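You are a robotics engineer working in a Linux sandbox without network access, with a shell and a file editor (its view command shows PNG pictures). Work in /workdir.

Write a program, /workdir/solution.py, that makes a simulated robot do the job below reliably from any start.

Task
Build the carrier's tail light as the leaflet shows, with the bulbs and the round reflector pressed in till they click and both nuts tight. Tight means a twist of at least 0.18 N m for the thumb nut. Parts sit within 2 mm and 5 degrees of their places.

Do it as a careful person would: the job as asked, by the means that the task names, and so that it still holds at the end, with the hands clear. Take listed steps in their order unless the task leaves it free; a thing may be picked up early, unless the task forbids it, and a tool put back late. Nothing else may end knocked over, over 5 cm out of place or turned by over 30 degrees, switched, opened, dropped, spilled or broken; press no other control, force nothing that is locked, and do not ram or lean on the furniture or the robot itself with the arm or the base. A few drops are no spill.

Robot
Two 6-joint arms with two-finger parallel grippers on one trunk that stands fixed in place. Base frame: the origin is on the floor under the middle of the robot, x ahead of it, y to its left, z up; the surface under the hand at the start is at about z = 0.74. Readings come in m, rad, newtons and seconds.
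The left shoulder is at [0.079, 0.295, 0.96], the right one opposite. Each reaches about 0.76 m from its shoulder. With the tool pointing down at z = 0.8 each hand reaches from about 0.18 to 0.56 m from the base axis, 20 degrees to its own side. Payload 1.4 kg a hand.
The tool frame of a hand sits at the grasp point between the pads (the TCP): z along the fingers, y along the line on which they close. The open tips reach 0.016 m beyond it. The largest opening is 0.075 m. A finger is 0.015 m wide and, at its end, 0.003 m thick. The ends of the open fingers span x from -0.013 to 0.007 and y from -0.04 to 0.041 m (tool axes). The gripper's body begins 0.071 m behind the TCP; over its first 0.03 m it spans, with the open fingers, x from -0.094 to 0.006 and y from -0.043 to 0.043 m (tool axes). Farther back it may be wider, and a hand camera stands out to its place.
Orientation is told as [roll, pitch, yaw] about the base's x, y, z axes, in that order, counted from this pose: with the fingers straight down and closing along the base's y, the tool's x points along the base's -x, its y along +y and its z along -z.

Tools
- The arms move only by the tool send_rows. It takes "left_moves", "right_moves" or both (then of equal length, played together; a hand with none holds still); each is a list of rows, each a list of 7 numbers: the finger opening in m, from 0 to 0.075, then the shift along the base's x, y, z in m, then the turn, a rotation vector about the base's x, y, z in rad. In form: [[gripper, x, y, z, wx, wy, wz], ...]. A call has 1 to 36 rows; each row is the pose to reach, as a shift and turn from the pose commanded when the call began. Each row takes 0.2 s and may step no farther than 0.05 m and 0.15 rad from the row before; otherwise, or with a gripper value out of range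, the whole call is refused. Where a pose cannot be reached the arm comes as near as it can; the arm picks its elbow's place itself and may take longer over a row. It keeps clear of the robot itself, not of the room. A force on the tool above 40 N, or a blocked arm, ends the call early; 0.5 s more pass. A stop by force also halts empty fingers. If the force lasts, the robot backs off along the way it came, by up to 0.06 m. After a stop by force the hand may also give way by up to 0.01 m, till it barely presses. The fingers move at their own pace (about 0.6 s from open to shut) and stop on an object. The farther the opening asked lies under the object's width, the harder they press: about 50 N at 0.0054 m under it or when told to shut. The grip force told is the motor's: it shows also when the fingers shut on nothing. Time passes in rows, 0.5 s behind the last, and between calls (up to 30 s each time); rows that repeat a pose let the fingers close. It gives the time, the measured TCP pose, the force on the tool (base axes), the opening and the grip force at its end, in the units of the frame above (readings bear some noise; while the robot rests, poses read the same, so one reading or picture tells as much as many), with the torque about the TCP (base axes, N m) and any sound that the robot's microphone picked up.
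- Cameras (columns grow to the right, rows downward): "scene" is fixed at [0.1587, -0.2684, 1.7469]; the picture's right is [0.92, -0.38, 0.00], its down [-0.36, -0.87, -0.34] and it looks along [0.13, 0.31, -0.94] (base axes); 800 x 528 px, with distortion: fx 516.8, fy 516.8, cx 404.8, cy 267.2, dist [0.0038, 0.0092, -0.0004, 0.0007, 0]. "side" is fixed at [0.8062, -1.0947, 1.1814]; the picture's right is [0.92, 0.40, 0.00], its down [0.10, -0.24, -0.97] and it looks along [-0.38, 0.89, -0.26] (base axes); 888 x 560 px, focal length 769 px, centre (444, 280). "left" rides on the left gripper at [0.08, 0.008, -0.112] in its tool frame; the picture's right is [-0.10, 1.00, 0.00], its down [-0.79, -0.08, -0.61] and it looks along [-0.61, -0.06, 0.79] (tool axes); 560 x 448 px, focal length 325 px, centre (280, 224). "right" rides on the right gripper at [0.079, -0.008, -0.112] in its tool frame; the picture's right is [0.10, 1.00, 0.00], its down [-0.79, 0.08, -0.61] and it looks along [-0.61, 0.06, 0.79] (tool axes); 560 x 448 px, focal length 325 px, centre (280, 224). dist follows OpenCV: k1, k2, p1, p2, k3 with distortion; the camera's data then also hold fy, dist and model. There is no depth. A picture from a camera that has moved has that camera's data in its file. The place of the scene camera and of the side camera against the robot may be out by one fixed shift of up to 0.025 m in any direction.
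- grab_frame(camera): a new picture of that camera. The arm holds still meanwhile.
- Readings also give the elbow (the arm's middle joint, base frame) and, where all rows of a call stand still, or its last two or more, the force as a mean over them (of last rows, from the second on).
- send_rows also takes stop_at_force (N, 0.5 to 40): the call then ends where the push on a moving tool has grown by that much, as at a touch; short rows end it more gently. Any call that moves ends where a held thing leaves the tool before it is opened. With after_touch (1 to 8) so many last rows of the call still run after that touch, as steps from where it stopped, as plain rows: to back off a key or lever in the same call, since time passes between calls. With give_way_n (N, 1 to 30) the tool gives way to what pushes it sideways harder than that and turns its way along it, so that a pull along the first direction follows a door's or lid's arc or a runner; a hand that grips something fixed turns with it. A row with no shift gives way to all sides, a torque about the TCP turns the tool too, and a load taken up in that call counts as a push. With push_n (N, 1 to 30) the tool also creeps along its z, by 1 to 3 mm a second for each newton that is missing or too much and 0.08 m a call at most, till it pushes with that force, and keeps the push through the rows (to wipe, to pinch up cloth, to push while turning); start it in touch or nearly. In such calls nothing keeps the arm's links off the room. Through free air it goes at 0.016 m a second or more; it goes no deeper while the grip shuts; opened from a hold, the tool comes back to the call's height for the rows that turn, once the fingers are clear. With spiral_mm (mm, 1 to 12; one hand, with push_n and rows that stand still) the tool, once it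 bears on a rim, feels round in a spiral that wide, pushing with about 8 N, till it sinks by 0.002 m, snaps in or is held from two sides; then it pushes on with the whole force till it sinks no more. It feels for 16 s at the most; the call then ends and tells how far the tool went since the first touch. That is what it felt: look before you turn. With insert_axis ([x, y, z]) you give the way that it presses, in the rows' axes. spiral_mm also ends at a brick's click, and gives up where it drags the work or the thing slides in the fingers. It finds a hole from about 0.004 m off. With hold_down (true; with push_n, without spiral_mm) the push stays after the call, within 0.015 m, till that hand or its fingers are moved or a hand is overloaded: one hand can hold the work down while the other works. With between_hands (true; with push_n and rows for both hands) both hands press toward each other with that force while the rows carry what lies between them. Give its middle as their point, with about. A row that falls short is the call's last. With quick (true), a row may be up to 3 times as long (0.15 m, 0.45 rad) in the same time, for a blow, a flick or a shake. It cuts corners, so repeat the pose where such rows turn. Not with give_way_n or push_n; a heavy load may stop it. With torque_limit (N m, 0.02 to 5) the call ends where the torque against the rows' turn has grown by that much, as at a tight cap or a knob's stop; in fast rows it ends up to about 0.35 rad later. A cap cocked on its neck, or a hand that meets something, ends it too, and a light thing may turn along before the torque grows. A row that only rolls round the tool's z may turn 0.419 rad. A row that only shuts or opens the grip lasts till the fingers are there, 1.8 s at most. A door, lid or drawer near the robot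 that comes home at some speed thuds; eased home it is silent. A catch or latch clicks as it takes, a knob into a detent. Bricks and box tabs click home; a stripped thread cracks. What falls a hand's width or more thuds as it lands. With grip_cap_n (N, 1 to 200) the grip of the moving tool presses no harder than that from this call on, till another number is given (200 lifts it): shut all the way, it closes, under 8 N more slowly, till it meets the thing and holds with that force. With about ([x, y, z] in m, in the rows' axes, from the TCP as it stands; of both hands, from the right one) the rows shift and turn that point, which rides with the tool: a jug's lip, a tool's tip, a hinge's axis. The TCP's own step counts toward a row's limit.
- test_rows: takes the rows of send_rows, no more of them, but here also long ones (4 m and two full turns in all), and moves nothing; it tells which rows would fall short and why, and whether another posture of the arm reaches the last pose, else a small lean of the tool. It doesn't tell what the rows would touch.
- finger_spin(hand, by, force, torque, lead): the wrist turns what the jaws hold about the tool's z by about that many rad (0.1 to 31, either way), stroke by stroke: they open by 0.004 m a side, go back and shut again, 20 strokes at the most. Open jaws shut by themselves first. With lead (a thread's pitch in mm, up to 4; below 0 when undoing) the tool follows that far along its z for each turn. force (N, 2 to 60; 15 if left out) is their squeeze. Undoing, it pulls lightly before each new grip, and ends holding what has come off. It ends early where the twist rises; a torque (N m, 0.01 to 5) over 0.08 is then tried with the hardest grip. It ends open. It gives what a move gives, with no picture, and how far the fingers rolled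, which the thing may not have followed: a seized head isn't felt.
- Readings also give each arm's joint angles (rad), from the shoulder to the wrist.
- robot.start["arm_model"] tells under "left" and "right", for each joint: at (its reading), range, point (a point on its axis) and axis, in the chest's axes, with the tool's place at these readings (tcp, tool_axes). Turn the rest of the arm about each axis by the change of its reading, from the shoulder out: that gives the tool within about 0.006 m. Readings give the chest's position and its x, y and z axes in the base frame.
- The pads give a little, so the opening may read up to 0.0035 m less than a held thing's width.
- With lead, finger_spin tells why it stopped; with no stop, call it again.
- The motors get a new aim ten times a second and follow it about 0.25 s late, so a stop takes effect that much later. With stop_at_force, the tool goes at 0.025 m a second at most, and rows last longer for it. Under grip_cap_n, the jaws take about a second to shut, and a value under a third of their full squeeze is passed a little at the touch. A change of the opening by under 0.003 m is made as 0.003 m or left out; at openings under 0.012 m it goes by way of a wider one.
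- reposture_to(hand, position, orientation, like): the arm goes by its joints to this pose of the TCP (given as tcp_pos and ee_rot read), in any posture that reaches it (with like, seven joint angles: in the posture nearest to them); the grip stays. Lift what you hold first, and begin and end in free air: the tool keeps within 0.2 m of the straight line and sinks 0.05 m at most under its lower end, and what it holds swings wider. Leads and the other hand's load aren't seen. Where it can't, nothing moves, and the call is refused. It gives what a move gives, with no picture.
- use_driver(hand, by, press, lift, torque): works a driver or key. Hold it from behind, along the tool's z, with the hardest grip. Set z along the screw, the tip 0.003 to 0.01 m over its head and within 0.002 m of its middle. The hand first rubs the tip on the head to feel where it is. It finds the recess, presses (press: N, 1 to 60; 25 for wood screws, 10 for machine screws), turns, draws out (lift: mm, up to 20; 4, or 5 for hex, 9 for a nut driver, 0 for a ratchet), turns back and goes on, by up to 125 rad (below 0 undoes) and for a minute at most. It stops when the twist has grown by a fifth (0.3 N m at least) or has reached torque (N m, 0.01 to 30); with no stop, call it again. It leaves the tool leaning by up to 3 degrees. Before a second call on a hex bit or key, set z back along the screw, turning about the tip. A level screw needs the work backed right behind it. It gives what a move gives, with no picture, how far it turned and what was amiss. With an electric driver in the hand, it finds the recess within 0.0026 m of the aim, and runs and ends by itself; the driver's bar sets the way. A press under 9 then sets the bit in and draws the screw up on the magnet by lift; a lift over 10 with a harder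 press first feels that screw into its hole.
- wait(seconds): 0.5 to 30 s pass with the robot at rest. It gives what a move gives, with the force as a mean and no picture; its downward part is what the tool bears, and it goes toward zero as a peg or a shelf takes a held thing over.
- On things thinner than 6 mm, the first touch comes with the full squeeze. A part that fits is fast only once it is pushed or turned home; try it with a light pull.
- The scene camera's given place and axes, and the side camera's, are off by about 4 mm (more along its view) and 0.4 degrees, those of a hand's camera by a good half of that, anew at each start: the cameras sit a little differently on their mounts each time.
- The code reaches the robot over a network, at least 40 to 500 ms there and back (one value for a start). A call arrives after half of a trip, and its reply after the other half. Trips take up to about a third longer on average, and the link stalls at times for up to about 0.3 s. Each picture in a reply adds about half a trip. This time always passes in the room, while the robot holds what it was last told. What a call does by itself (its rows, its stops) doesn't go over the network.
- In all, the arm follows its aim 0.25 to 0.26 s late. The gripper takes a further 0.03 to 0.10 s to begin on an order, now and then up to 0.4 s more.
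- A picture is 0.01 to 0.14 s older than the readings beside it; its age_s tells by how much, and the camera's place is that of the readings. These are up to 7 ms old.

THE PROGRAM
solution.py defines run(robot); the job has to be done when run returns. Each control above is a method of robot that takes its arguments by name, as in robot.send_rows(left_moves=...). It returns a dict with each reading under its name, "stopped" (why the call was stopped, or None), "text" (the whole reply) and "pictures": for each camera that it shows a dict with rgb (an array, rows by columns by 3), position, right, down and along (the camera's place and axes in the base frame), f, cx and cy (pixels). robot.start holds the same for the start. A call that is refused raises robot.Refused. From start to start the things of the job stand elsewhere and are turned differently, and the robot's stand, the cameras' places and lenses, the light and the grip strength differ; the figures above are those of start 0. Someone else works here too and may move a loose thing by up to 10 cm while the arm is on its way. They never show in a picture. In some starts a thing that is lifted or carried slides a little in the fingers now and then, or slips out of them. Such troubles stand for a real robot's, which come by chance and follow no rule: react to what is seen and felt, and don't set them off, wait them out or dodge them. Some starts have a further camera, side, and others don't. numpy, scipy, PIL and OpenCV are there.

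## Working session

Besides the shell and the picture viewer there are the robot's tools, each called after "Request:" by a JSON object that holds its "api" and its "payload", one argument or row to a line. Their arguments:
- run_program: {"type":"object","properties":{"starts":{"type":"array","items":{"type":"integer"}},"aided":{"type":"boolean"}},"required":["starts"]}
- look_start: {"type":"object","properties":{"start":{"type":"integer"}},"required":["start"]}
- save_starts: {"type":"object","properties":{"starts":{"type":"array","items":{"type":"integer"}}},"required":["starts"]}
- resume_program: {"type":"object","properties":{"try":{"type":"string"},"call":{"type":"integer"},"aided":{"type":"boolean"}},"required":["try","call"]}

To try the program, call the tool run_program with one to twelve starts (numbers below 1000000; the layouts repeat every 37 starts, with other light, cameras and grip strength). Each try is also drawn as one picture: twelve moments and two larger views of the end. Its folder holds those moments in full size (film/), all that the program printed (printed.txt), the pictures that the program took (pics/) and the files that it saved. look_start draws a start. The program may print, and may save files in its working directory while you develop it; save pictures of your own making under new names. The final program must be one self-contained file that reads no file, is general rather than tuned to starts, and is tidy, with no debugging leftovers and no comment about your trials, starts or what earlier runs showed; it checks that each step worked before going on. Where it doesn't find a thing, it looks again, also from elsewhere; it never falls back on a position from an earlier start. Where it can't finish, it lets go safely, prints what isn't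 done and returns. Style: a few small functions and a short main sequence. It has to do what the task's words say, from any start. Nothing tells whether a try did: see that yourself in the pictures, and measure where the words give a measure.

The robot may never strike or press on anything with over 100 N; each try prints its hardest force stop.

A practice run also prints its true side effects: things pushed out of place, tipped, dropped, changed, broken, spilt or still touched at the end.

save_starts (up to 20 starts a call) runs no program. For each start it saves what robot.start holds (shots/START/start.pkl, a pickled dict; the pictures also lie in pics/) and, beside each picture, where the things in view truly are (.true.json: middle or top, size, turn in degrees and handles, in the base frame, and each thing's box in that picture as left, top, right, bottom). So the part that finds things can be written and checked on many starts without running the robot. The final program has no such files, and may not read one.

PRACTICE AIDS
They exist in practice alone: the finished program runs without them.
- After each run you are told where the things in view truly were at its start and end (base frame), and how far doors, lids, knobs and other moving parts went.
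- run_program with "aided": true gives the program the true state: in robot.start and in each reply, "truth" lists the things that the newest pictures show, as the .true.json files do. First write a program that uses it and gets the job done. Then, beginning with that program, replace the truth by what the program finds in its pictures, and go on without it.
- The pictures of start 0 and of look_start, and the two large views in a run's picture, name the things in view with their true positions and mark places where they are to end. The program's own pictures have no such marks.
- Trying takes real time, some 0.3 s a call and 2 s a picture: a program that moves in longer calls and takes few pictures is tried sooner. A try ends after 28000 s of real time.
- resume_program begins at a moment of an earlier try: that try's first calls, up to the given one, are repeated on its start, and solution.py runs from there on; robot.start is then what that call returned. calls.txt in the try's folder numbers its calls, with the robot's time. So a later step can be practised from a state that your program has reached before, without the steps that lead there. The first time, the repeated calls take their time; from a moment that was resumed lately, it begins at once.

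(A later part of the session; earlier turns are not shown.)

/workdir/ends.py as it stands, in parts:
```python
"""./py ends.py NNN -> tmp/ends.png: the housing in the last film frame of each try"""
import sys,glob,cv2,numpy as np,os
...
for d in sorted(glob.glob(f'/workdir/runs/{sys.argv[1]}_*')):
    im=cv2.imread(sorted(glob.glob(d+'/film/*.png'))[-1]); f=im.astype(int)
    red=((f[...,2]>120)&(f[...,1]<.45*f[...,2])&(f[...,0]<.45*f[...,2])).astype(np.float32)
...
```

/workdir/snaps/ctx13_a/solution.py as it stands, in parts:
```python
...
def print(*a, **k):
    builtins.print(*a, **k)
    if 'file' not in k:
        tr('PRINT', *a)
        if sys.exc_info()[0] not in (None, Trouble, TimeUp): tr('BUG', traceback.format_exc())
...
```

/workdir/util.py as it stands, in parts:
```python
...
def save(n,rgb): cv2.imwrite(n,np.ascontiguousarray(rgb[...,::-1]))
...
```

Request:
{"api": "run_program", "payload": {
  "starts": [321,322,323,324,325,326,327,328,329,330],
  "aided": false
}}

```text
start 321: the program ran to its end; ended at 2366 s after 1634 calls; force stops 0; side effects: none; picture: runs/049_start321/film.png
truly, at the start (base frame, m): reflector cup middle [0.647, 0.254, 0.751], turned -64.0 degrees; orange lens middle [0.287, 0.25, 0.773], turned -149.0 degrees; reflector cup middle [0.559, 0.345, 0.757], turned 134.0 degrees; red lens middle [0.279, 0.118, 0.773], turned -90.0 degrees; reflector cup middle [0.441, 0.322, 0.76], turned -90.0 degrees; red lens middle [0.256, 0.023, 0.773], turned -105.0 degrees; reflector cup middle [0.385, 0.243, 0.76], turned -23.0 degrees; white lens middle [0.279, -0.078, 0.773], turned -90.0 degrees; reflector cup middle [0.369, 0.322, 0.76], turned -90.0 degrees; red lens middle [0.305, 0.331,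 0.773], turned 17.0 degrees; lens bezel middle [0.52, 0.02, 0.763], turned -90.0 degrees; push-fit bulb middle [0.619, -0.259, 0.75], turned -25.0 degrees; push-fit bulb middle [0.45, -0.248, 0.767], turned -90.0 degrees; push-fit bulb middle [0.492, -0.287, 0.758], turned -79.0 degrees; push-fit bulb middle [0.296, -0.33, 0.749], turned -22.0 degrees; push-fit bulb middle [0.319, -0.173, 0.758], turned -22.0 degrees
truly, at the end (base frame, m): reflector cup middle [0.423, -0.091, 0.78], turned -84.0 degrees; orange lens middle [0.424, 0.132, 0.787], turned -169.0 degrees; reflector cup middle [0.423, -0.035, 0.78], turned 81.0 degrees; red lens middle [0.423, -0.091, 0.787], turned -61.0 degrees; reflector cup middle [0.424, 0.132, 0.78], turned -121.0 degrees; red lens middle [0.424, 0.077, 0.787], turned -106.0 degrees; reflector cup middle [0.424, 0.021, 0.78], turned -112.0 degrees; white lens middle [0.423, -0.036, 0.787], turned -26.0 degrees; red lens middle [0.423, 0.02, 0.787], turned -94.0 degrees; lens bezel middle [0.424, 0.02, 0.77], turned -90.0 degrees; push-fit bulb middle [0.423, -0.035, 0.787], turned -152.0 degrees; push-fit bulb middle [0.423, -0.091, 0.787], turned -50.0 degrees; push-fit bulb middle [0.423, 0.077, 0.787], turned -104.0 degrees; push-fit bulb middle [0.423, 0.021, 0.787], turned -50.0 degrees; push-fit bulb middle [0.423, 0.133, 0.787], turned -93.0 degrees; thumb nut middle [0.422, -0.147, 0.784], turned 140.0 degrees
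nut tightened with 0.42 N m
nut tightened with 0.31 N m
the tail light is built

start 322: the program ran to its end; ended at 3567 s after 2056 calls; force stops 0; side effects: none; picture: runs/049_start322/film.png
truly, at the start (base frame, m): reflector cup middle [0.648, 0.368, 0.76], turned 44.0 degrees; orange lens middle [0.379, 0.252, 0.773], turned -90.0 degrees; reflector cup middle [0.648, 0.304, 0.76], turned 11.0 degrees; red lens middle [0.357, 0.109, 0.773], turned -35.0 degrees; reflector cup middle [0.331, 0.412, 0.755], turned 132.0 degrees; red lens middle [0.379, -0.112, 0.773], turned -90.0 degrees; reflector cup middle [0.541, 0.304, 0.76], turned -90.0 degrees; white lens middle [0.379, -0.028, 0.773], turned -90.0 degrees; reflector cup middle [0.384, 0.185, 0.76], turned -99.0 degrees; red lens middle [0.496, 0.414, 0.77], turned -32.0 degrees; lens bezel middle [0.62, 0.07, 0.763], turned -90.0 degrees; push-fit bulb middle [0.707, -0.179, 0.749], turned 1.0 degrees; push-fit bulb middle [0.55, -0.198, 0.767], turned -90.0 degrees; push-fit bulb middle [0.672, -0.203, 0.749], turned -95.0 degrees; push-fit bulb middle [0.462, -0.223, 0.758], turned 93.0 degrees; push-fit bulb middle [0.309, -0.172, 0.749], turned -145.0 degrees
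truly, at the end (base frame, m): reflector cup middle [0.524, 0.014, 0.78], turned 5.0 degrees; orange lens middle [0.524, 0.181, 0.787], turned -13.0 degrees; reflector cup middle [0.524, 0.069, 0.78], turned 0.0 degrees; red lens middle [0.523, 0.126, 0.787], turned 87.0 degrees; reflector cup middle [0.523, -0.043, 0.78], turned 12.0 degrees; red lens middle [0.523, 0.07, 0.787], turned -69.0 degrees; reflector cup middle [0.524, 0.126, 0.78], turned -120.0 degrees; white lens middle [0.523, 0.014, 0.787], turned -112.0 degrees; reflector cup middle [0.524, 0.182, 0.78], turned 162.0 degrees; red lens middle [0.523, -0.042, 0.787], turned -114.0 degrees; lens bezel middle [0.523, 0.069, 0.77], turned 90.0 degrees; push-fit bulb middle [0.523, 0.014, 0.787], turned -175.0 degrees; push-fit bulb middle [0.523, -0.042, 0.787], turned 48.0 degrees; push-fit bulb middle [0.523, 0.07, 0.787], turned 11.0 degrees; push-fit bulb middle [0.524, 0.182, 0.787], turned -23.0 degrees; push-fit bulb middle [0.523, 0.126, 0.787], turned 6.0 degrees
trying again: the bulb did not click
trying again: stopped in row 19 (left hand): the held thing left the tool; the commanded pose is now the measured one
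nut tightened with 0.38 N m
nut tightened with 0.36 N m
the tail light is built

start 323: the program ran to its end; ended at 2397 s after 1559 calls; force stops 0; side effects: none; picture: runs/049_start323/film.png
truly, at the start (base frame, m): reflector cup middle [0.463, 0.272, 0.76], turned -90.0 degrees; orange lens middle [0.199, 0.141, 0.773], turned 100.0 degrees; reflector cup middle [0.523, 0.263, 0.755], turned -67.0 degrees; red lens middle [0.248, 0.072, 0.773], turned -177.0 degrees; reflector cup middle [0.302, 0.241, 0.76], turned -114.0 degrees; red lens middle [0.288, -0.375, 0.77], turned -84.0 degrees; reflector cup middle [0.391, 0.204, 0.76], turned -90.0 degrees; white lens middle [0.21, -0.174, 0.773], turned 169.0 degrees; reflector cup middle [0.31, 0.312, 0.756], turned -161.0 degrees; red lens middle [0.23, 0.217, 0.773], turned 2.0 degrees; lens bezel middle [0.47, -0.03, 0.763], turned -90.0 degrees; push-fit bulb middle [0.4, -0.256, 0.767], turned -90.0 degrees; push-fit bulb middle [0.532, -0.269, 0.749], turned -78.0 degrees; push-fit bulb middle [0.529, -0.316, 0.749], turned 80.0 degrees; push-fit bulb middle [0.237, -0.303, 0.758], turned 35.0 degrees; push-fit bulb middle [0.219, -0.374, 0.752], turned -113.0 degrees
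truly, at the end (base frame, m): reflector cup middle [0.374, 0.026, 0.78], turned -120.0 degrees; orange lens middle [0.374, 0.082, 0.787], turned 156.0 degrees; reflector cup middle [0.373, -0.085, 0.78], turned -116.0 degrees; red lens middle [0.373, -0.142, 0.787], turned 153.0 degrees; reflector cup middle [0.373, -0.03, 0.78], turned 144.0 degrees; red lens middle [0.373, -0.03, 0.787], turned 23.0 degrees; reflector cup middle [0.374, 0.082, 0.78], turned -111.0 degrees; white lens middle [0.373, -0.086, 0.787], turned -145.0 degrees; reflector cup middle [0.373, -0.142, 0.78], turned 84.0 degrees; red lens middle [0.373, 0.026, 0.787], turned -48.0 degrees; lens bezel middle [0.373, -0.03, 0.77], turned -90.0 degrees; push-fit bulb middle [0.373, -0.142, 0.787], turned -72.0 degrees; push-fit bulb middle [0.373, -0.086, 0.787], turned 96.0 degrees; push-fit bulb middle [0.373, -0.03, 0.787], turned -40.0 degrees; thumb nut middle [0.373, -0.198, 0.784], turned -129.0 degrees; thumb nut middle [0.374, 0.138, 0.784], turned 31.0 degrees
nut tightened with 0.50 N m
trying again: stopped in row 5 (right hand): the held thing left the tool; the commanded pose is now the measured one
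nut tightened with 0.35 N m
the tail light is built

start 324: the program ran to its end; ended at 2264 s after 1686 calls; force stops 0; side effects: none; picture: runs/049_start324/film.png
truly, at the start (base frame, m): reflector cup middle [0.463, 0.372, 0.76], turned -90.0 degrees; orange lens middle [0.209, 0.261, 0.773], turned -100.0 degrees; reflector cup middle [0.522, 0.294, 0.756], turned 82.0 degrees; red lens middle [0.218, 0.136, 0.773], turned 109.0 degrees; reflector cup middle [0.363, 0.382, 0.76], turned -155.0 degrees; red lens middle [0.198, -0.107, 0.773], turned -80.0 degrees; reflector cup middle [0.391, 0.304, 0.76], turned -90.0 degrees; white lens middle [0.249, -0.033, 0.773], turned 101.0 degrees; reflector cup middle [0.305, 0.312, 0.76], turned 8.0 degrees; red lens middle [0.211, 0.341, 0.773], turned 113.0 degrees; lens bezel middle [0.47, 0.07, 0.763], turned -90.0 degrees; push-fit bulb middle [0.521, -0.065, 0.749], turned -100.0 degrees; push-fit bulb middle [0.4, -0.198, 0.767], turned -90.0 degrees; push-fit bulb middle [0.544, -0.192, 0.749], turned -71.0 degrees; push-fit bulb middle [0.183, -0.024, 0.758], turned 148.0 degrees; push-fit bulb middle [0.227, -0.165, 0.758], turned 24.0 degrees
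truly, at the end (base frame, m): reflector cup middle [0.373, 0.182, 0.78], turned -121.0 degrees; orange lens middle [0.374, 0.182, 0.787], turned -75.0 degrees; reflector cup middle [0.374, -0.042, 0.78], turned 31.0 degrees; red lens middle [0.374, 0.126, 0.787], turned 99.0 degrees; reflector cup middle [0.373, 0.014, 0.78], turned 144.0 degrees; red lens middle [0.373, -0.042, 0.787], turned -119.0 degrees; reflector cup middle [0.374, 0.126, 0.78], turned -121.0 degrees; white lens middle [0.373, 0.014, 0.787], turned 60.0 degrees; reflector cup middle [0.374, 0.07, 0.78], turned -23.0 degrees; red lens middle [0.373, 0.07, 0.787], turned 33.0 degrees; lens bezel middle [0.374, 0.071, 0.77], turned -90.0 degrees; push-fit bulb middle [0.373, 0.126, 0.787], turned 8.0 degrees; push-fit bulb middle [0.373, -0.042, 0.787], turned -68.0 degrees; push-fit bulb middle [0.373, 0.182, 0.787], turned 3.0 degrees; push-fit bulb middle [0.373, 0.07, 0.787], turned -91.0 degrees; push-fit bulb middle [0.373, 0.014, 0.787], turned 157.0 degrees
trying again: stopped in row 4 (left hand): the held thing left the tool; the commanded pose is now the measured one
nut tightened with 0.37 N m
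nut tightened with 0.39 N m
the tail light is built

start 325: the program ran to its end; ended at 2364 s after 1752 calls; force stops 0; side effects: none; picture: runs/049_start325/film.png
truly, at the start (base frame, m): reflector cup middle [0.726, 0.301, 0.751], turned 116.0 degrees; orange lens middle [0.296, 0.008, 0.773], turned 73.0 degrees; reflector cup middle [0.586, 0.342, 0.76], turned 13.0 degrees; red lens middle [0.296, 0.143, 0.773], turned 96.0 degrees; reflector cup middle [0.426, 0.263, 0.76], turned -9.0 degrees; red lens middle [0.312, -0.155, 0.773], turned 22.0 degrees; reflector cup middle [0.296, 0.37, 0.757], turned -157.0 degrees; white lens middle [0.306, -0.082, 0.773], turned 178.0 degrees; reflector cup middle [0.45, 0.372, 0.751], turned -46.0 degrees; red lens middle [0.31, 0.269, 0.773], turned -8.0 degrees; lens bezel middle [0.57, 0.02, 0.763], turned -90.0 degrees; push-fit bulb middle [0.634, -0.195, 0.749], turned 76.0 degrees; push-fit bulb middle [0.588, -0.262, 0.759], turned 12.0 degrees; push-fit bulb middle [0.539, -0.25, 0.758], turned 138.0 degrees; push-fit bulb middle [0.473, -0.372, 0.75], turned 115.0 degrees; push-fit bulb middle [0.286, -0.23, 0.758], turned 172.0 degrees
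truly, at the end (base frame, m): orange lens middle [0.474, 0.133, 0.787], turned 44.0 degrees; reflector cup middle [0.473, 0.021, 0.78], turned -25.0 degrees; red lens middle [0.473, 0.021, 0.787], turned -143.0 degrees; reflector cup middle [0.473, 0.133, 0.78], turned -59.0 degrees; red lens middle [0.473, -0.091, 0.787], turned -54.0 degrees; reflector cup middle [0.473, -0.036, 0.78], turned 76.0 degrees; white lens middle [0.473, -0.035, 0.787], turned 56.0 degrees; reflector cup middle [0.473, 0.077, 0.78], turned -47.0 degrees; red lens middle [0.473, 0.077, 0.787], turned -121.0 degrees; lens bezel middle [0.473, 0.022, 0.77], turned -90.0 degrees; push-fit bulb middle [0.473, -0.035, 0.787], turned 36.0 degrees; push-fit bulb middle [0.473, 0.077, 0.787], turned -116.0 degrees; push-fit bulb middle [0.473, 0.021, 0.787], turned -57.0 degrees; push-fit bulb middle [0.473, -0.091, 0.787], turned -177.0 degrees; push-fit bulb middle [0.473, 0.133, 0.787], turned 14.0 degrees; thumb nut middle [0.473, -0.147, 0.784], turned 17.0 degrees
nut tightened with 0.38 N m
nut tightened with 0.35 N m
the tail light is built

start 326: the program ran to its end; ended at 2309 s after 1592 calls; force stops 0; side effects: none; picture: runs/049_start326/film.png
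truly, at the start (base frame, m): reflector cup middle [0.724, 0.253, 0.751], turned -118.0 degrees; orange lens middle [0.329, 0.152, 0.773], turned -90.0 degrees; reflector cup middle [0.525, 0.213, 0.76], turned -158.0 degrees; red lens middle [0.33, -0.038, 0.773], turned 128.0 degrees; reflector cup middle [0.491, 0.272, 0.76], turned -90.0 degrees; red lens middle [0.323, -0.383, 0.769], turned -153.0 degrees; reflector cup middle [0.449, 0.219, 0.76], turned 100.0 degrees; white lens middle [0.316, -0.142, 0.773], turned 6.0 degrees; reflector cup middle [0.419, 0.272, 0.76], turned -90.0 degrees; red lens middle [0.344, 0.259, 0.773], turned 57.0 degrees; lens bezel middle [0.57, -0.03, 0.763], turned -90.0 degrees; push-fit bulb middle [0.5, -0.256, 0.767], turned -90.0 degrees; push-fit bulb middle [0.5, -0.298, 0.767], turned -90.0 degrees; push-fit bulb middle [0.631, -0.27, 0.749], turned 12.0 degrees; push-fit bulb middle [0.462, -0.249, 0.758], turned -34.0 degrees; push-fit bulb middle [0.368, -0.237, 0.758], turned -154.0 degrees
truly, at the end (base frame, m): orange lens middle [0.474, 0.083, 0.787], turned 24.0 degrees; reflector cup middle [0.474, -0.085, 0.78], turned 172.0 degrees; red lens middle [0.473, -0.141, 0.787], turned 168.0 degrees; reflector cup middle [0.474, -0.03, 0.78], turned -120.0 degrees; red lens middle [0.474, -0.029, 0.787], turned 150.0 degrees; reflector cup middle [0.474, 0.082, 0.78], turned -31.0 degrees; white lens middle [0.473, -0.085, 0.787], turned 77.0 degrees; reflector cup middle [0.473, 0.027, 0.78], turned 118.0 degrees; red lens middle [0.474, 0.027, 0.787], turned -88.0 degrees; lens bezel middle [0.473, -0.028, 0.77], turned -90.0 degrees; push-fit bulb middle [0.473, -0.085, 0.787], turned -92.0 degrees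; push-fit bulb middle [0.473, -0.141, 0.787], turned -61.0 degrees; push-fit bulb middle [0.473, 0.027, 0.787], turned -135.0 degrees; push-fit bulb middle [0.473, -0.029, 0.787], turned -36.0 degrees; push-fit bulb middle [0.474, 0.083, 0.787], turned 174.0 degrees; thumb nut middle [0.474, 0.139, 0.784], turned -25.0 degrees
nut tightened with 0.39 N m
nut tightened with 0.39 N m
the tail light is built

start 327: the program ran to its end; ended at 2834 s after 1701 calls; force stops 0; side effects: none; picture: runs/049_start327/film.png
truly, at the start (base frame, m): reflector cup middle [0.596, 0.202, 0.76], turned -135.0 degrees; orange lens middle [0.329, 0.152, 0.773], turned -90.0 degrees; reflector cup middle [0.711, 0.231, 0.751], turned -15.0 degrees; red lens middle [0.299, 0.073, 0.773], turned 14.0 degrees; reflector cup middle [0.389, 0.264, 0.76], turned 74.0 degrees; red lens middle [0.303, -0.328, 0.773], turned -178.0 degrees; reflector cup middle [0.467, 0.255, 0.76], turned -158.0 degrees; white lens middle [0.306, -0.018, 0.773], turned 46.0 degrees; reflector cup middle [0.402, 0.202, 0.76], turned -166.0 degrees; red lens middle [0.296, 0.225, 0.773], turned -98.0 degrees; lens bezel middle [0.57, -0.03, 0.763], turned -90.0 degrees; push-fit bulb middle [0.608, -0.316, 0.758], turned 71.0 degrees; push-fit bulb middle [0.56, -0.303, 0.758], turned 150.0 degrees; push-fit bulb middle [0.5, -0.34, 0.767], turned -90.0 degrees; push-fit bulb middle [0.472, -0.305, 0.758], turned 72.0 degrees; push-fit bulb middle [0.38, -0.266, 0.758], turned 40.0 degrees
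truly, at the end (base frame, m): reflector cup middle [0.474, -0.085, 0.78], turned -166.0 degrees; orange lens middle [0.474, 0.082, 0.787], turned 11.0 degrees; reflector cup middle [0.473, -0.142, 0.78], turned -52.0 degrees; red lens middle [0.473, -0.142, 0.787], turned -16.0 degrees; reflector cup middle [0.474, 0.082, 0.78], turned 124.0 degrees; red lens middle [0.473, -0.03, 0.787], turned 112.0 degrees; reflector cup middle [0.474, -0.03, 0.78], turned -138.0 degrees; white lens middle [0.473, -0.086, 0.787], turned 117.0 degrees; reflector cup middle [0.474, 0.027, 0.78], turned 63.0 degrees; red lens middle [0.473, 0.026, 0.787], turned -7.0 degrees; lens bezel middle [0.473, -0.029, 0.77], turned -90.0 degrees; push-fit bulb middle [0.474, 0.026, 0.787], turned -19.0 degrees; push-fit bulb middle [0.474, 0.082, 0.787], turned -42.0 degrees; push-fit bulb middle [0.473, -0.142, 0.787], turned -39.0 degrees; push-fit bulb middle [0.473, -0.03, 0.787], turned 25.0 degrees; push-fit bulb middle [0.473, -0.086, 0.787], turned 23.0 degrees
nut tightened with 0.31 N m
nut tightened with 0.33 N m
the tail light is built

start 328: the program ran to its end; ended at 2353 s after 1638 calls; force stops 0; side effects: none; picture: runs/049_start328/film.png
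truly, at the start (base frame, m): reflector cup middle [0.583, 0.315, 0.751], turned -148.0 degrees; orange lens middle [0.229, 0.202, 0.773], turned -90.0 degrees; reflector cup middle [0.463, 0.254, 0.76], turned -90.0 degrees; red lens middle [0.2, 0.113, 0.773], turned -121.0 degrees; reflector cup middle [0.391, 0.322, 0.76], turned -90.0 degrees; red lens middle [0.229, -0.162, 0.773], turned -90.0 degrees; reflector cup middle [0.391, 0.254, 0.76], turned -90.0 degrees; white lens middle [0.229, -0.078, 0.773], turned -90.0 degrees; reflector cup middle [0.303, 0.289, 0.76], turned 21.0 degrees; red lens middle [0.206, 0.027, 0.773], turned 40.0 degrees; lens bezel middle [0.47, 0.02, 0.763], turned -90.0 degrees; push-fit bulb middle [0.4, -0.206, 0.767], turned -90.0 degrees; push-fit bulb middle [0.4, -0.248, 0.767], turned -90.0 degrees; push-fit bulb middle [0.556, -0.246, 0.749], turned 114.0 degrees; push-fit bulb middle [0.301, -0.22, 0.758], turned -11.0 degrees; push-fit bulb middle [0.231, -0.301, 0.758], turned 145.0 degrees
truly, at the end (base frame, m): reflector cup middle [0.374, -0.091, 0.78], turned -178.0 degrees; orange lens middle [0.374, 0.133, 0.787], turned -93.0 degrees; red lens middle [0.374, 0.021, 0.787], turned 159.0 degrees; reflector cup middle [0.374, 0.021, 0.78], turned -141.0 degrees; red lens middle [0.374, -0.091, 0.787], turned -88.0 degrees; white lens middle [0.373, -0.035, 0.787], turned -50.0 degrees; reflector cup middle [0.374, 0.133, 0.78], turned -11.0 degrees; red lens middle [0.374, 0.077, 0.787], turned -1.0 degrees; lens bezel middle [0.374, 0.022, 0.77], turned -90.0 degrees; push-fit bulb middle [0.373, -0.091, 0.787], turned -72.0 degrees; push-fit bulb middle [0.373, -0.035, 0.787], turned -88.0 degrees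; push-fit bulb middle [0.373, 0.021, 0.787], turned -36.0 degrees; push-fit bulb middle [0.373, 0.077, 0.787], turned 85.0 degrees; push-fit bulb middle [0.374, 0.133, 0.787], turned -157.0 degrees; thumb nut middle [0.373, -0.147, 0.784], turned 157.0 degrees; thumb nut middle [0.374, 0.189, 0.784], turned 89.0 degrees
trying again: the bulb did not click
nut tightened with 0.38 N m
nut tightened with 0.32 N m
the tail light is built

start 329: the program ran to its end; ended at 2330 s after 1605 calls; force stops 0; side effects: none; picture: runs/049_start329/film.png
truly, at the start (base frame, m): reflector cup middle [0.659, 0.198, 0.751], turned -169.0 degrees; orange lens middle [0.298, 0.186, 0.773], turned 118.0 degrees; reflector cup middle [0.563, 0.204, 0.76], turned -90.0 degrees; red lens middle [0.329, 0.068, 0.773], turned -90.0 degrees; reflector cup middle [0.408, 0.21, 0.76], turned -141.0 degrees; red lens middle [0.297, -0.167, 0.773], turned -162.0 degrees; reflector cup middle [0.491, 0.204, 0.76], turned -90.0 degrees; white lens middle [0.303, -0.048, 0.773], turned -108.0 degrees; reflector cup middle [0.323, 0.311, 0.756], turned 129.0 degrees; red lens middle [0.452, 0.296, 0.773], turned 178.0 degrees; lens bezel middle [0.57, -0.03, 0.763], turned -90.0 degrees; push-fit bulb middle [0.608, -0.339, 0.758], turned 148.0 degrees; push-fit bulb middle [0.5, -0.298, 0.767], turned -90.0 degrees; push-fit bulb middle [0.5, -0.34, 0.767], turned -90.0 degrees; push-fit bulb middle [0.284, -0.267, 0.758], turned 5.0 degrees; push-fit bulb middle [0.329, -0.316, 0.759], turned -29.0 degrees
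truly, at the end (base frame, m): reflector cup middle [0.473, -0.086, 0.78], turned 152.0 degrees; orange lens middle [0.474, 0.082, 0.787], turned 38.0 degrees; reflector cup middle [0.474, -0.03, 0.78], turned -120.0 degrees; red lens middle [0.474, 0.026, 0.787], turned 179.0 degrees; reflector cup middle [0.474, 0.082, 0.78], turned 139.0 degrees; red lens middle [0.473, -0.142, 0.787], turned -112.0 degrees; reflector cup middle [0.474, 0.026, 0.78], turned -140.0 degrees; white lens middle [0.473, -0.086, 0.787], turned 158.0 degrees; red lens middle [0.474, -0.03, 0.787], turned 105.0 degrees; lens bezel middle [0.474, -0.029, 0.77], turned -90.0 degrees; push-fit bulb middle [0.473, 0.026, 0.787], turned 77.0 degrees; push-fit bulb middle [0.473, -0.142, 0.787], turned -60.0 degrees; push-fit bulb middle [0.473, -0.086, 0.787], turned -72.0 degrees; push-fit bulb middle [0.474, 0.082, 0.787], turned 44.0 degrees; push-fit bulb middle [0.473, -0.03, 0.787], turned 81.0 degrees; thumb nut middle [0.473, -0.198, 0.784], turned 32.0 degrees
trying again: the bulb did not click
trying again: the fingers met something over the bulb
nut tightened with 0.33 N m
trying again: the nut is not where it was
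nut tightened with 0.33 N m
the tail light is built

start 330: the program ran to its end; ended at 2716 s after 1969 calls; force stops 0; side effects: none; picture: runs/049_start330/film.png
truly, at the start (base frame, m): reflector cup middle [0.516, 0.261, 0.76], turned 95.0 degrees; orange lens middle [0.43, 0.218, 0.773], turned 92.0 degrees; reflector cup middle [0.634, 0.218, 0.751], turned 179.0 degrees; red lens middle [0.315, 0.058, 0.773], turned -118.0 degrees; reflector cup middle [0.346, 0.321, 0.757], turned -172.0 degrees; red lens middle [0.308, -0.251, 0.773], turned 8.0 degrees; reflector cup middle [0.431, 0.311, 0.756], turned 64.0 degrees; white lens middle [0.312, -0.129, 0.773], turned -76.0 degrees; reflector cup middle [0.333, -0.044, 0.76], turned -14.0 degrees; red lens middle [0.329, 0.236, 0.773], turned -90.0 degrees; lens bezel middle [0.57, -0.03, 0.763], turned -90.0 degrees; push-fit bulb middle [0.532, -0.248, 0.759], turned -49.0 degrees; push-fit bulb middle [0.571, -0.337, 0.759], turned 101.0 degrees; push-fit bulb middle [0.634, -0.265, 0.749], turned 1.0 degrees; push-fit bulb middle [0.284, -0.184, 0.758], turned 66.0 degrees; push-fit bulb middle [0.378, -0.348, 0.758], turned -54.0 degrees
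truly, at the end (base frame, m): reflector cup middle [0.473, 0.082, 0.78], turned 76.0 degrees; orange lens middle [0.473, 0.082, 0.787], turned 162.0 degrees; reflector cup middle [0.473, -0.031, 0.78], turned 149.0 degrees; red lens middle [0.473, 0.026, 0.787], turned 143.0 degrees; red lens middle [0.473, -0.142, 0.787], turned 14.0 degrees; reflector cup middle [0.473, 0.026, 0.78], turned -18.0 degrees; white lens middle [0.473, -0.086, 0.787], turned 4.0 degrees; reflector cup middle [0.473, -0.142, 0.78], turned -33.0 degrees; red lens middle [0.473, -0.03, 0.787], turned -140.0 degrees; lens bezel middle [0.473, -0.029, 0.77], turned -90.0 degrees; push-fit bulb middle [0.473, -0.03, 0.787], turned -129.0 degrees; push-fit bulb middle [0.473, -0.086, 0.787], turned 95.0 degrees; push-fit bulb middle [0.473, 0.026, 0.787], turned 175.0 degrees; push-fit bulb middle [0.473, 0.082, 0.787], turned -84.0 degrees; push-fit bulb middle [0.473, -0.142, 0.787], turned -175.0 degrees; thumb nut middle [0.473, -0.198, 0.784], turned -8.0 degrees
trying again: the bulb did not click
nut tightened with 0.38 N m
nut tightened with 0.34 N m
the tail light is built
```

```bash
cd /workdir; md5sum solution.py runs/049_start321/solution.py; cat > tmp/e13m.py <<'E'
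import glob,cv2,numpy as np,os
def centre(im):
    f=im.astype(int); red=((f[...,2]>120)&(f[...,1]<.45*f[...,2])&(f[...,0]<.45*f[...,2])).astype(np.float32)
    y,x=np.unravel_index(cv2.GaussianBlur(red,(0,0),25).argmax(),red.shape); return float(x),float(y)
T=[]
for d in sorted(glob.glob('runs/049_*')):
    im=cv2.imread(sorted(glob.glob(d+'/film/*.png'))[-1])
    c=cv2.getRectSubPix(im,(400,330),centre(im)); cv2.putText(c,os.path.basename(d),(3,16),0,.55,(0,255,255),1); T.append(c)
T+=[0*T[0]]*2
cv2.imwrite('tmp/ends.png',np.vstack([np.hstack(T[i:i+4]) for i in range(0,12,4)]))
E
./py tmp/e13m.py; for s in 321 323 325 326 328 329 330; do echo $s $(ls runs/049_start$s/film) $(ls runs/049_start$s/pics/*.png | wc -l); done
```

```text
e03ea6559735a2f8c3b07720011f6b19  solution.py
e03ea6559735a2f8c3b07720011f6b19  runs/049_start321/solution.py
321 00_0s.png 01_46s.png 02_133s.png 03_209s.png 04_324s.png 05_622s.png 06_771s.png 07_1056s.png 08_1298s.png 09_1598s.png 10_2186s.png 11_2366s.png 243
323 00_0s.png 01_43s.png 02_136s.png 03_218s.png 04_335s.png 05_639s.png 06_786s.png 07_1080s.png 08_1327s.png 09_1634s.png 10_2237s.png 11_2397s.png 233
325 00_0s.png 01_48s.png 02_140s.png 03_223s.png 04_348s.png 05_531s.png 06_820s.png 07_1009s.png 08_1240s.png 09_1529s.png 10_2097s.png 11_2364s.png 245
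326 00_0s.png 01_45s.png 02_136s.png 03_214s.png 04_340s.png 05_522s.png 06_799s.png 07_984s.png 08_1210s.png 09_1491s.png 10_2044s.png 11_2309s.png 232
328 00_0s.png 01_47s.png 02_137s.png 03_211s.png 04_325s.png 05_621s.png 06_771s.png 07_1057s.png 08_1302s.png 09_1607s.png 10_2199s.png 11_2353s.png 235
329 00_0s.png 01_51s.png 02_134s.png 03_213s.png 04_327s.png 05_510s.png 06_784s.png 07_969s.png 08_1191s.png 09_1470s.png 10_1906s.png 11_2330s.png 230
330 00_0s.png 01_46s.png 02_144s.png 03_237s.png 04_364s.png 05_699s.png 06_860s.png 07_1181s.png 08_1454s.png 09_1789s.png 10_2457s.png 11_2716s.png 336
```

View /workdir/tmp/ends.png

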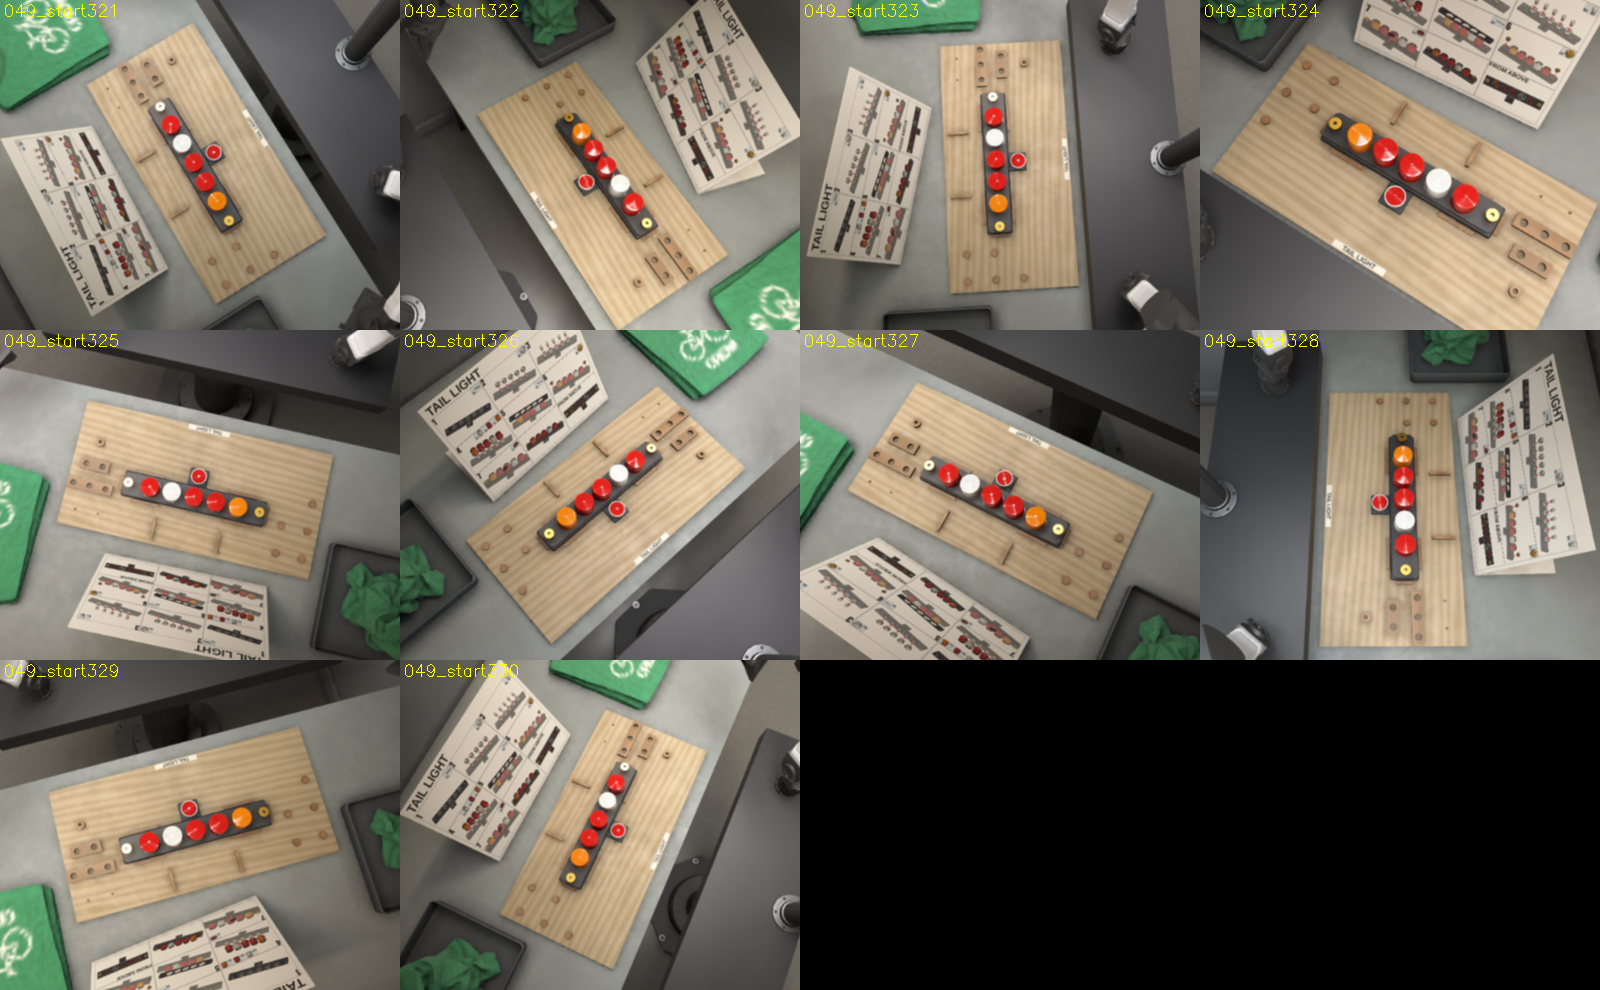

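```bash
cd /workdir && md5sum solution.py && wc -l solution.py && ls -d runs/049_* && ls runs/049_start321 runs/049_start321/film && ls runs/049_start321/pics | wc -l && cat runs/049_start321/printed.txt | head -80
```

```text
e03ea6559735a2f8c3b07720011f6b19  solution.py
1838 solution.py
runs/049_start321
runs/049_start322
runs/049_start323
runs/049_start324
runs/049_start325
runs/049_start326
runs/049_start327
runs/049_start328
runs/049_start329
runs/049_start330
runs/049_start321:
calls.txt
film
film.png
pics
printed.txt
solution.py

runs/049_start321/film:
00_0s.png
01_46s.png
02_133s.png
03_209s.png
04_324s.png
05_622s.png
06_771s.png
07_1056s.png
08_1298s.png
09_1598s.png
10_2186s.png
11_2366s.png
486
nut tightened with 0.42 N m
nut tightened with 0.31 N m
the tail light is built
```

```bash
cd /workdir && for s in 322 323 324 329; do echo "=== $s"; cat runs/049_start$s/printed.txt | head -60; done
```

```text
=== 322
trying again: the bulb did not click
trying again: stopped in row 19 (left hand): the held thing left the tool; the commanded pose is now the measured one
nut tightened with 0.38 N m
nut tightened with 0.36 N m
the tail light is built
=== 323
nut tightened with 0.50 N m
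trying again: stopped in row 5 (right hand): the held thing left the tool; the commanded pose is now the measured one
nut tightened with 0.35 N m
the tail light is built
=== 324
trying again: stopped in row 4 (left hand): the held thing left the tool; the commanded pose is now the measured one
nut tightened with 0.37 N m
nut tightened with 0.39 N m
the tail light is built
=== 329
trying again: the bulb did not click
trying again: the fingers met something over the bulb
nut tightened with 0.33 N m
trying again: the nut is not where it was
nut tightened with 0.33 N m
the tail light is built
```

```bash
cd /workdir && for s in 321 322 323 324 325 326 327 328 329 330; do echo "$s: $(ls runs/049_start$s/film | tr '\n' ' ')"; done; ls runs/049_start321/pics | grep scene | grep png | tr '\n' ' '; echo; head -5 runs/049_start321/calls.txt; wc -l runs/049_start32*/calls.txt; cat py; ./py -c "
from PIL import Image
print(Image.open('runs/049_start321/film/06_771s.png').size)"; grep -n "^def run" -A60 solution.py
```

```text
321: 00_0s.png 01_46s.png 02_133s.png 03_209s.png 04_324s.png 05_622s.png 06_771s.png 07_1056s.png 08_1298s.png 09_1598s.png 10_2186s.png 11_2366s.png 
322: 00_0s.png 01_73s.png 02_183s.png 03_356s.png 04_674s.png 05_927s.png 06_1142s.png 07_1560s.png 08_2130s.png 09_2632s.png 10_3074s.png 11_3567s.png 
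323: 00_0s.png 01_43s.png 02_136s.png 03_218s.png 04_335s.png 05_639s.png 06_786s.png 07_1080s.png 08_1327s.png 09_1634s.png 10_2237s.png 11_2397s.png 
324: 00_0s.png 01_44s.png 02_137s.png 03_211s.png 04_327s.png 05_509s.png 06_786s.png 07_970s.png 08_1194s.png 09_1469s.png 10_2009s.png 11_2264s.png 
325: 00_0s.png 01_48s.png 02_140s.png 03_223s.png 04_348s.png 05_531s.png 06_820s.png 07_1009s.png 08_1240s.png 09_1529s.png 10_2097s.png 11_2364s.png 
326: 00_0s.png 01_45s.png 02_136s.png 03_214s.png 04_340s.png 05_522s.png 06_799s.png 07_984s.png 08_1210s.png 09_1491s.png 10_2044s.png 11_2309s.png 
327: 00_0s.png 01_65s.png 02_140s.png 03_273s.png 04_522s.png 05_722s.png 06_994s.png 07_1231s.png 08_1683s.png 09_2299s.png 10_2552s.png 11_2834s.png 
328: 00_0s.png 01_47s.png 02_137s.png 03_211s.png 04_325s.png 05_621s.png 06_771s.png 07_1057s.png 08_1302s.png 09_1607s.png 10_2199s.png 11_2353s.png 
329: 00_0s.png 01_51s.png 02_134s.png 03_213s.png 04_327s.png 05_510s.png 06_784s.png 07_969s.png 08_1191s.png 09_1470s.png 10_1906s.png 11_2330s.png 
330: 00_0s.png 01_46s.png 02_144s.png 03_237s.png 04_364s.png 05_699s.png 06_860s.png 07_1181s.png 08_1454s.png 09_1789s.png 10_2457s.png 11_2716s.png 
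000_scene.png 003_scene.png 
1 2.5 s send_rows
2 3.9 s send_rows
3 4.1 s grab_frame
4 9.9 s send_rows
5 10.0 s grab_frame
  1634 runs/049_start321/calls.txt
  2056 runs/049_start322/calls.txt
  1559 runs/049_start323/calls.txt
  1686 runs/049_start324/calls.txt
  1752 runs/049_start325/calls.txt
  1592 runs/049_start326/calls.txt
  1701 runs/049_start327/calls.txt
  1638 runs/049_start328/calls.txt
  1605 runs/049_start329/calls.txt
 15223 total
#!/bin/bash
PYTHONPATH=/workdir:$PYTHONPATH OMP_NUM_THREADS=1 OPENBLAS_NUM_THREADS=1 exec python3 "$@"
(640, 400)
1829:def run(robot):
1830-    bench, todo = Bench(robot), leaflet_seats()
1831-    try:
1832-        bench.start()
1833-        bench.find_missing()
1834-        build(bench, todo)
1835-        withdraw(bench)
1836-    except Exception as trouble:
1837-        print(f'stopping: {trouble}')
1838-    print('not done: ' + ', '.join(seat.kind for seat in todo) if todo else 'the tail light is built')
```

View /workdir/runs/049_start321/film.png

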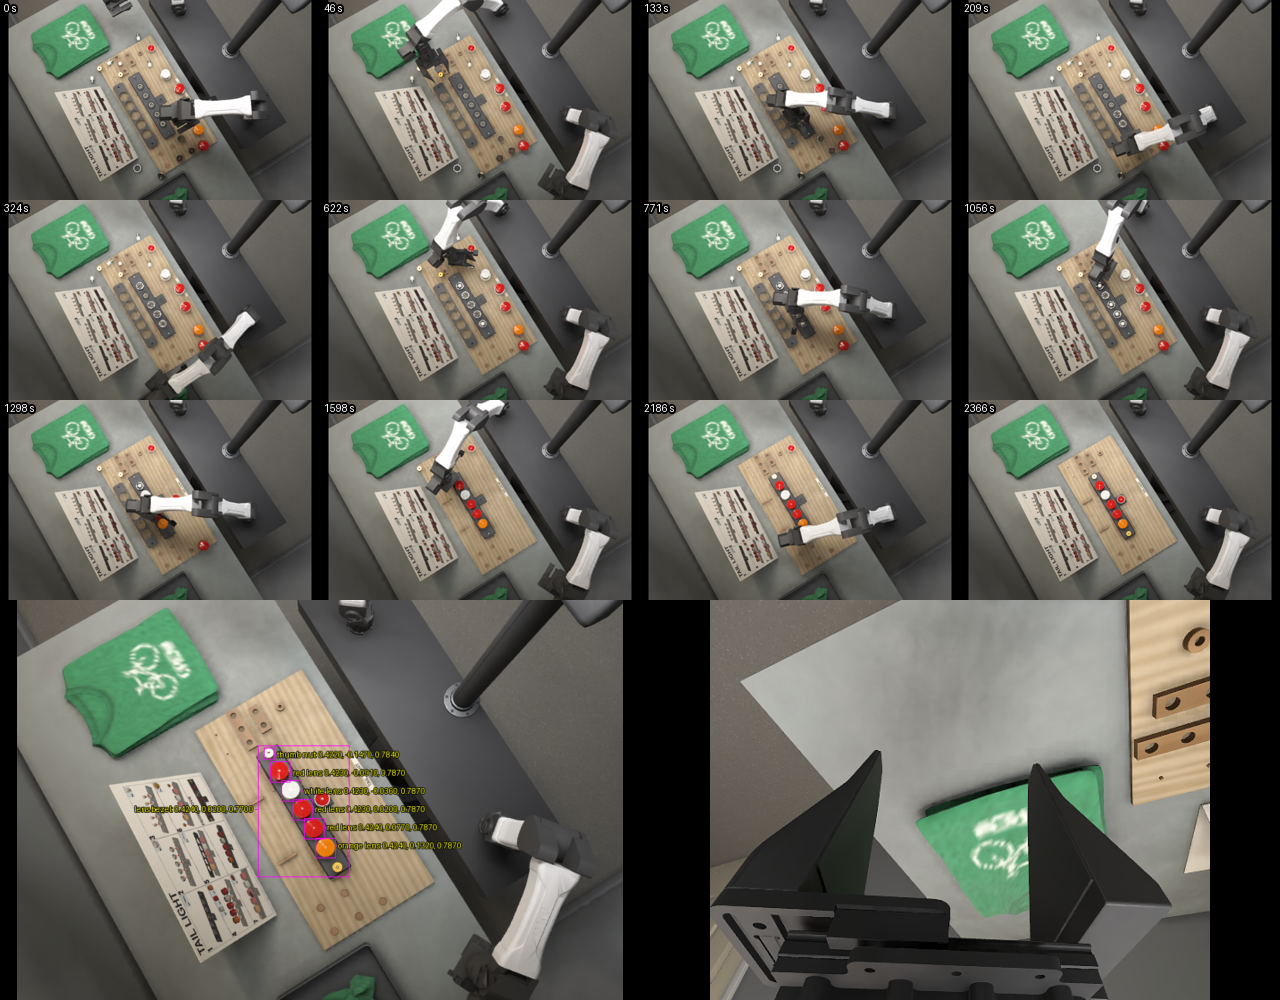

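```bash
cd /workdir && cat > tmp/mid.py <<'EOF'
import glob
from PIL import Image, ImageDraw
starts = list(range(321, 331))
for part, group in enumerate((starts[:5], starts[5:])):
    sheet = Image.new('RGB', (4 * 400, 5 * 330))
    for r, s in enumerate(group):
        frames = sorted(glob.glob(f'runs/049_start{s}/film/*.png'))
        for c, k in enumerate((5, 6, 7, 8)):
            im = Image.open(frames[k]).convert('RGB').crop((150, 50, 490, 390)).resize((400, 330), Image.LANCZOS)
            ImageDraw.Draw(im).text((4, 4), f'{s} {frames[k].split("/")[-1]}', fill=(255, 255, 0))
            sheet.paste(im, (c * 400, r * 330))
    sheet.save(f'tmp/mid{part}.png')
EOF
./py tmp/mid.py; for s in 322 323 324; do echo "== $s"; grep -n -i "left the tool" runs/049_start$s/calls.txt | head; done; sed -n 1,3p runs/049_start322/calls.txt; ls runs/049_start323/pics | tail -5
```

```text
== 322
== 323
== 324
1 2.4 s send_rows
2 4.2 s send_rows
3 4.7 s grab_frame
985_left.png
995_left.json
995_left.png
997_left.json
997_left.png
```

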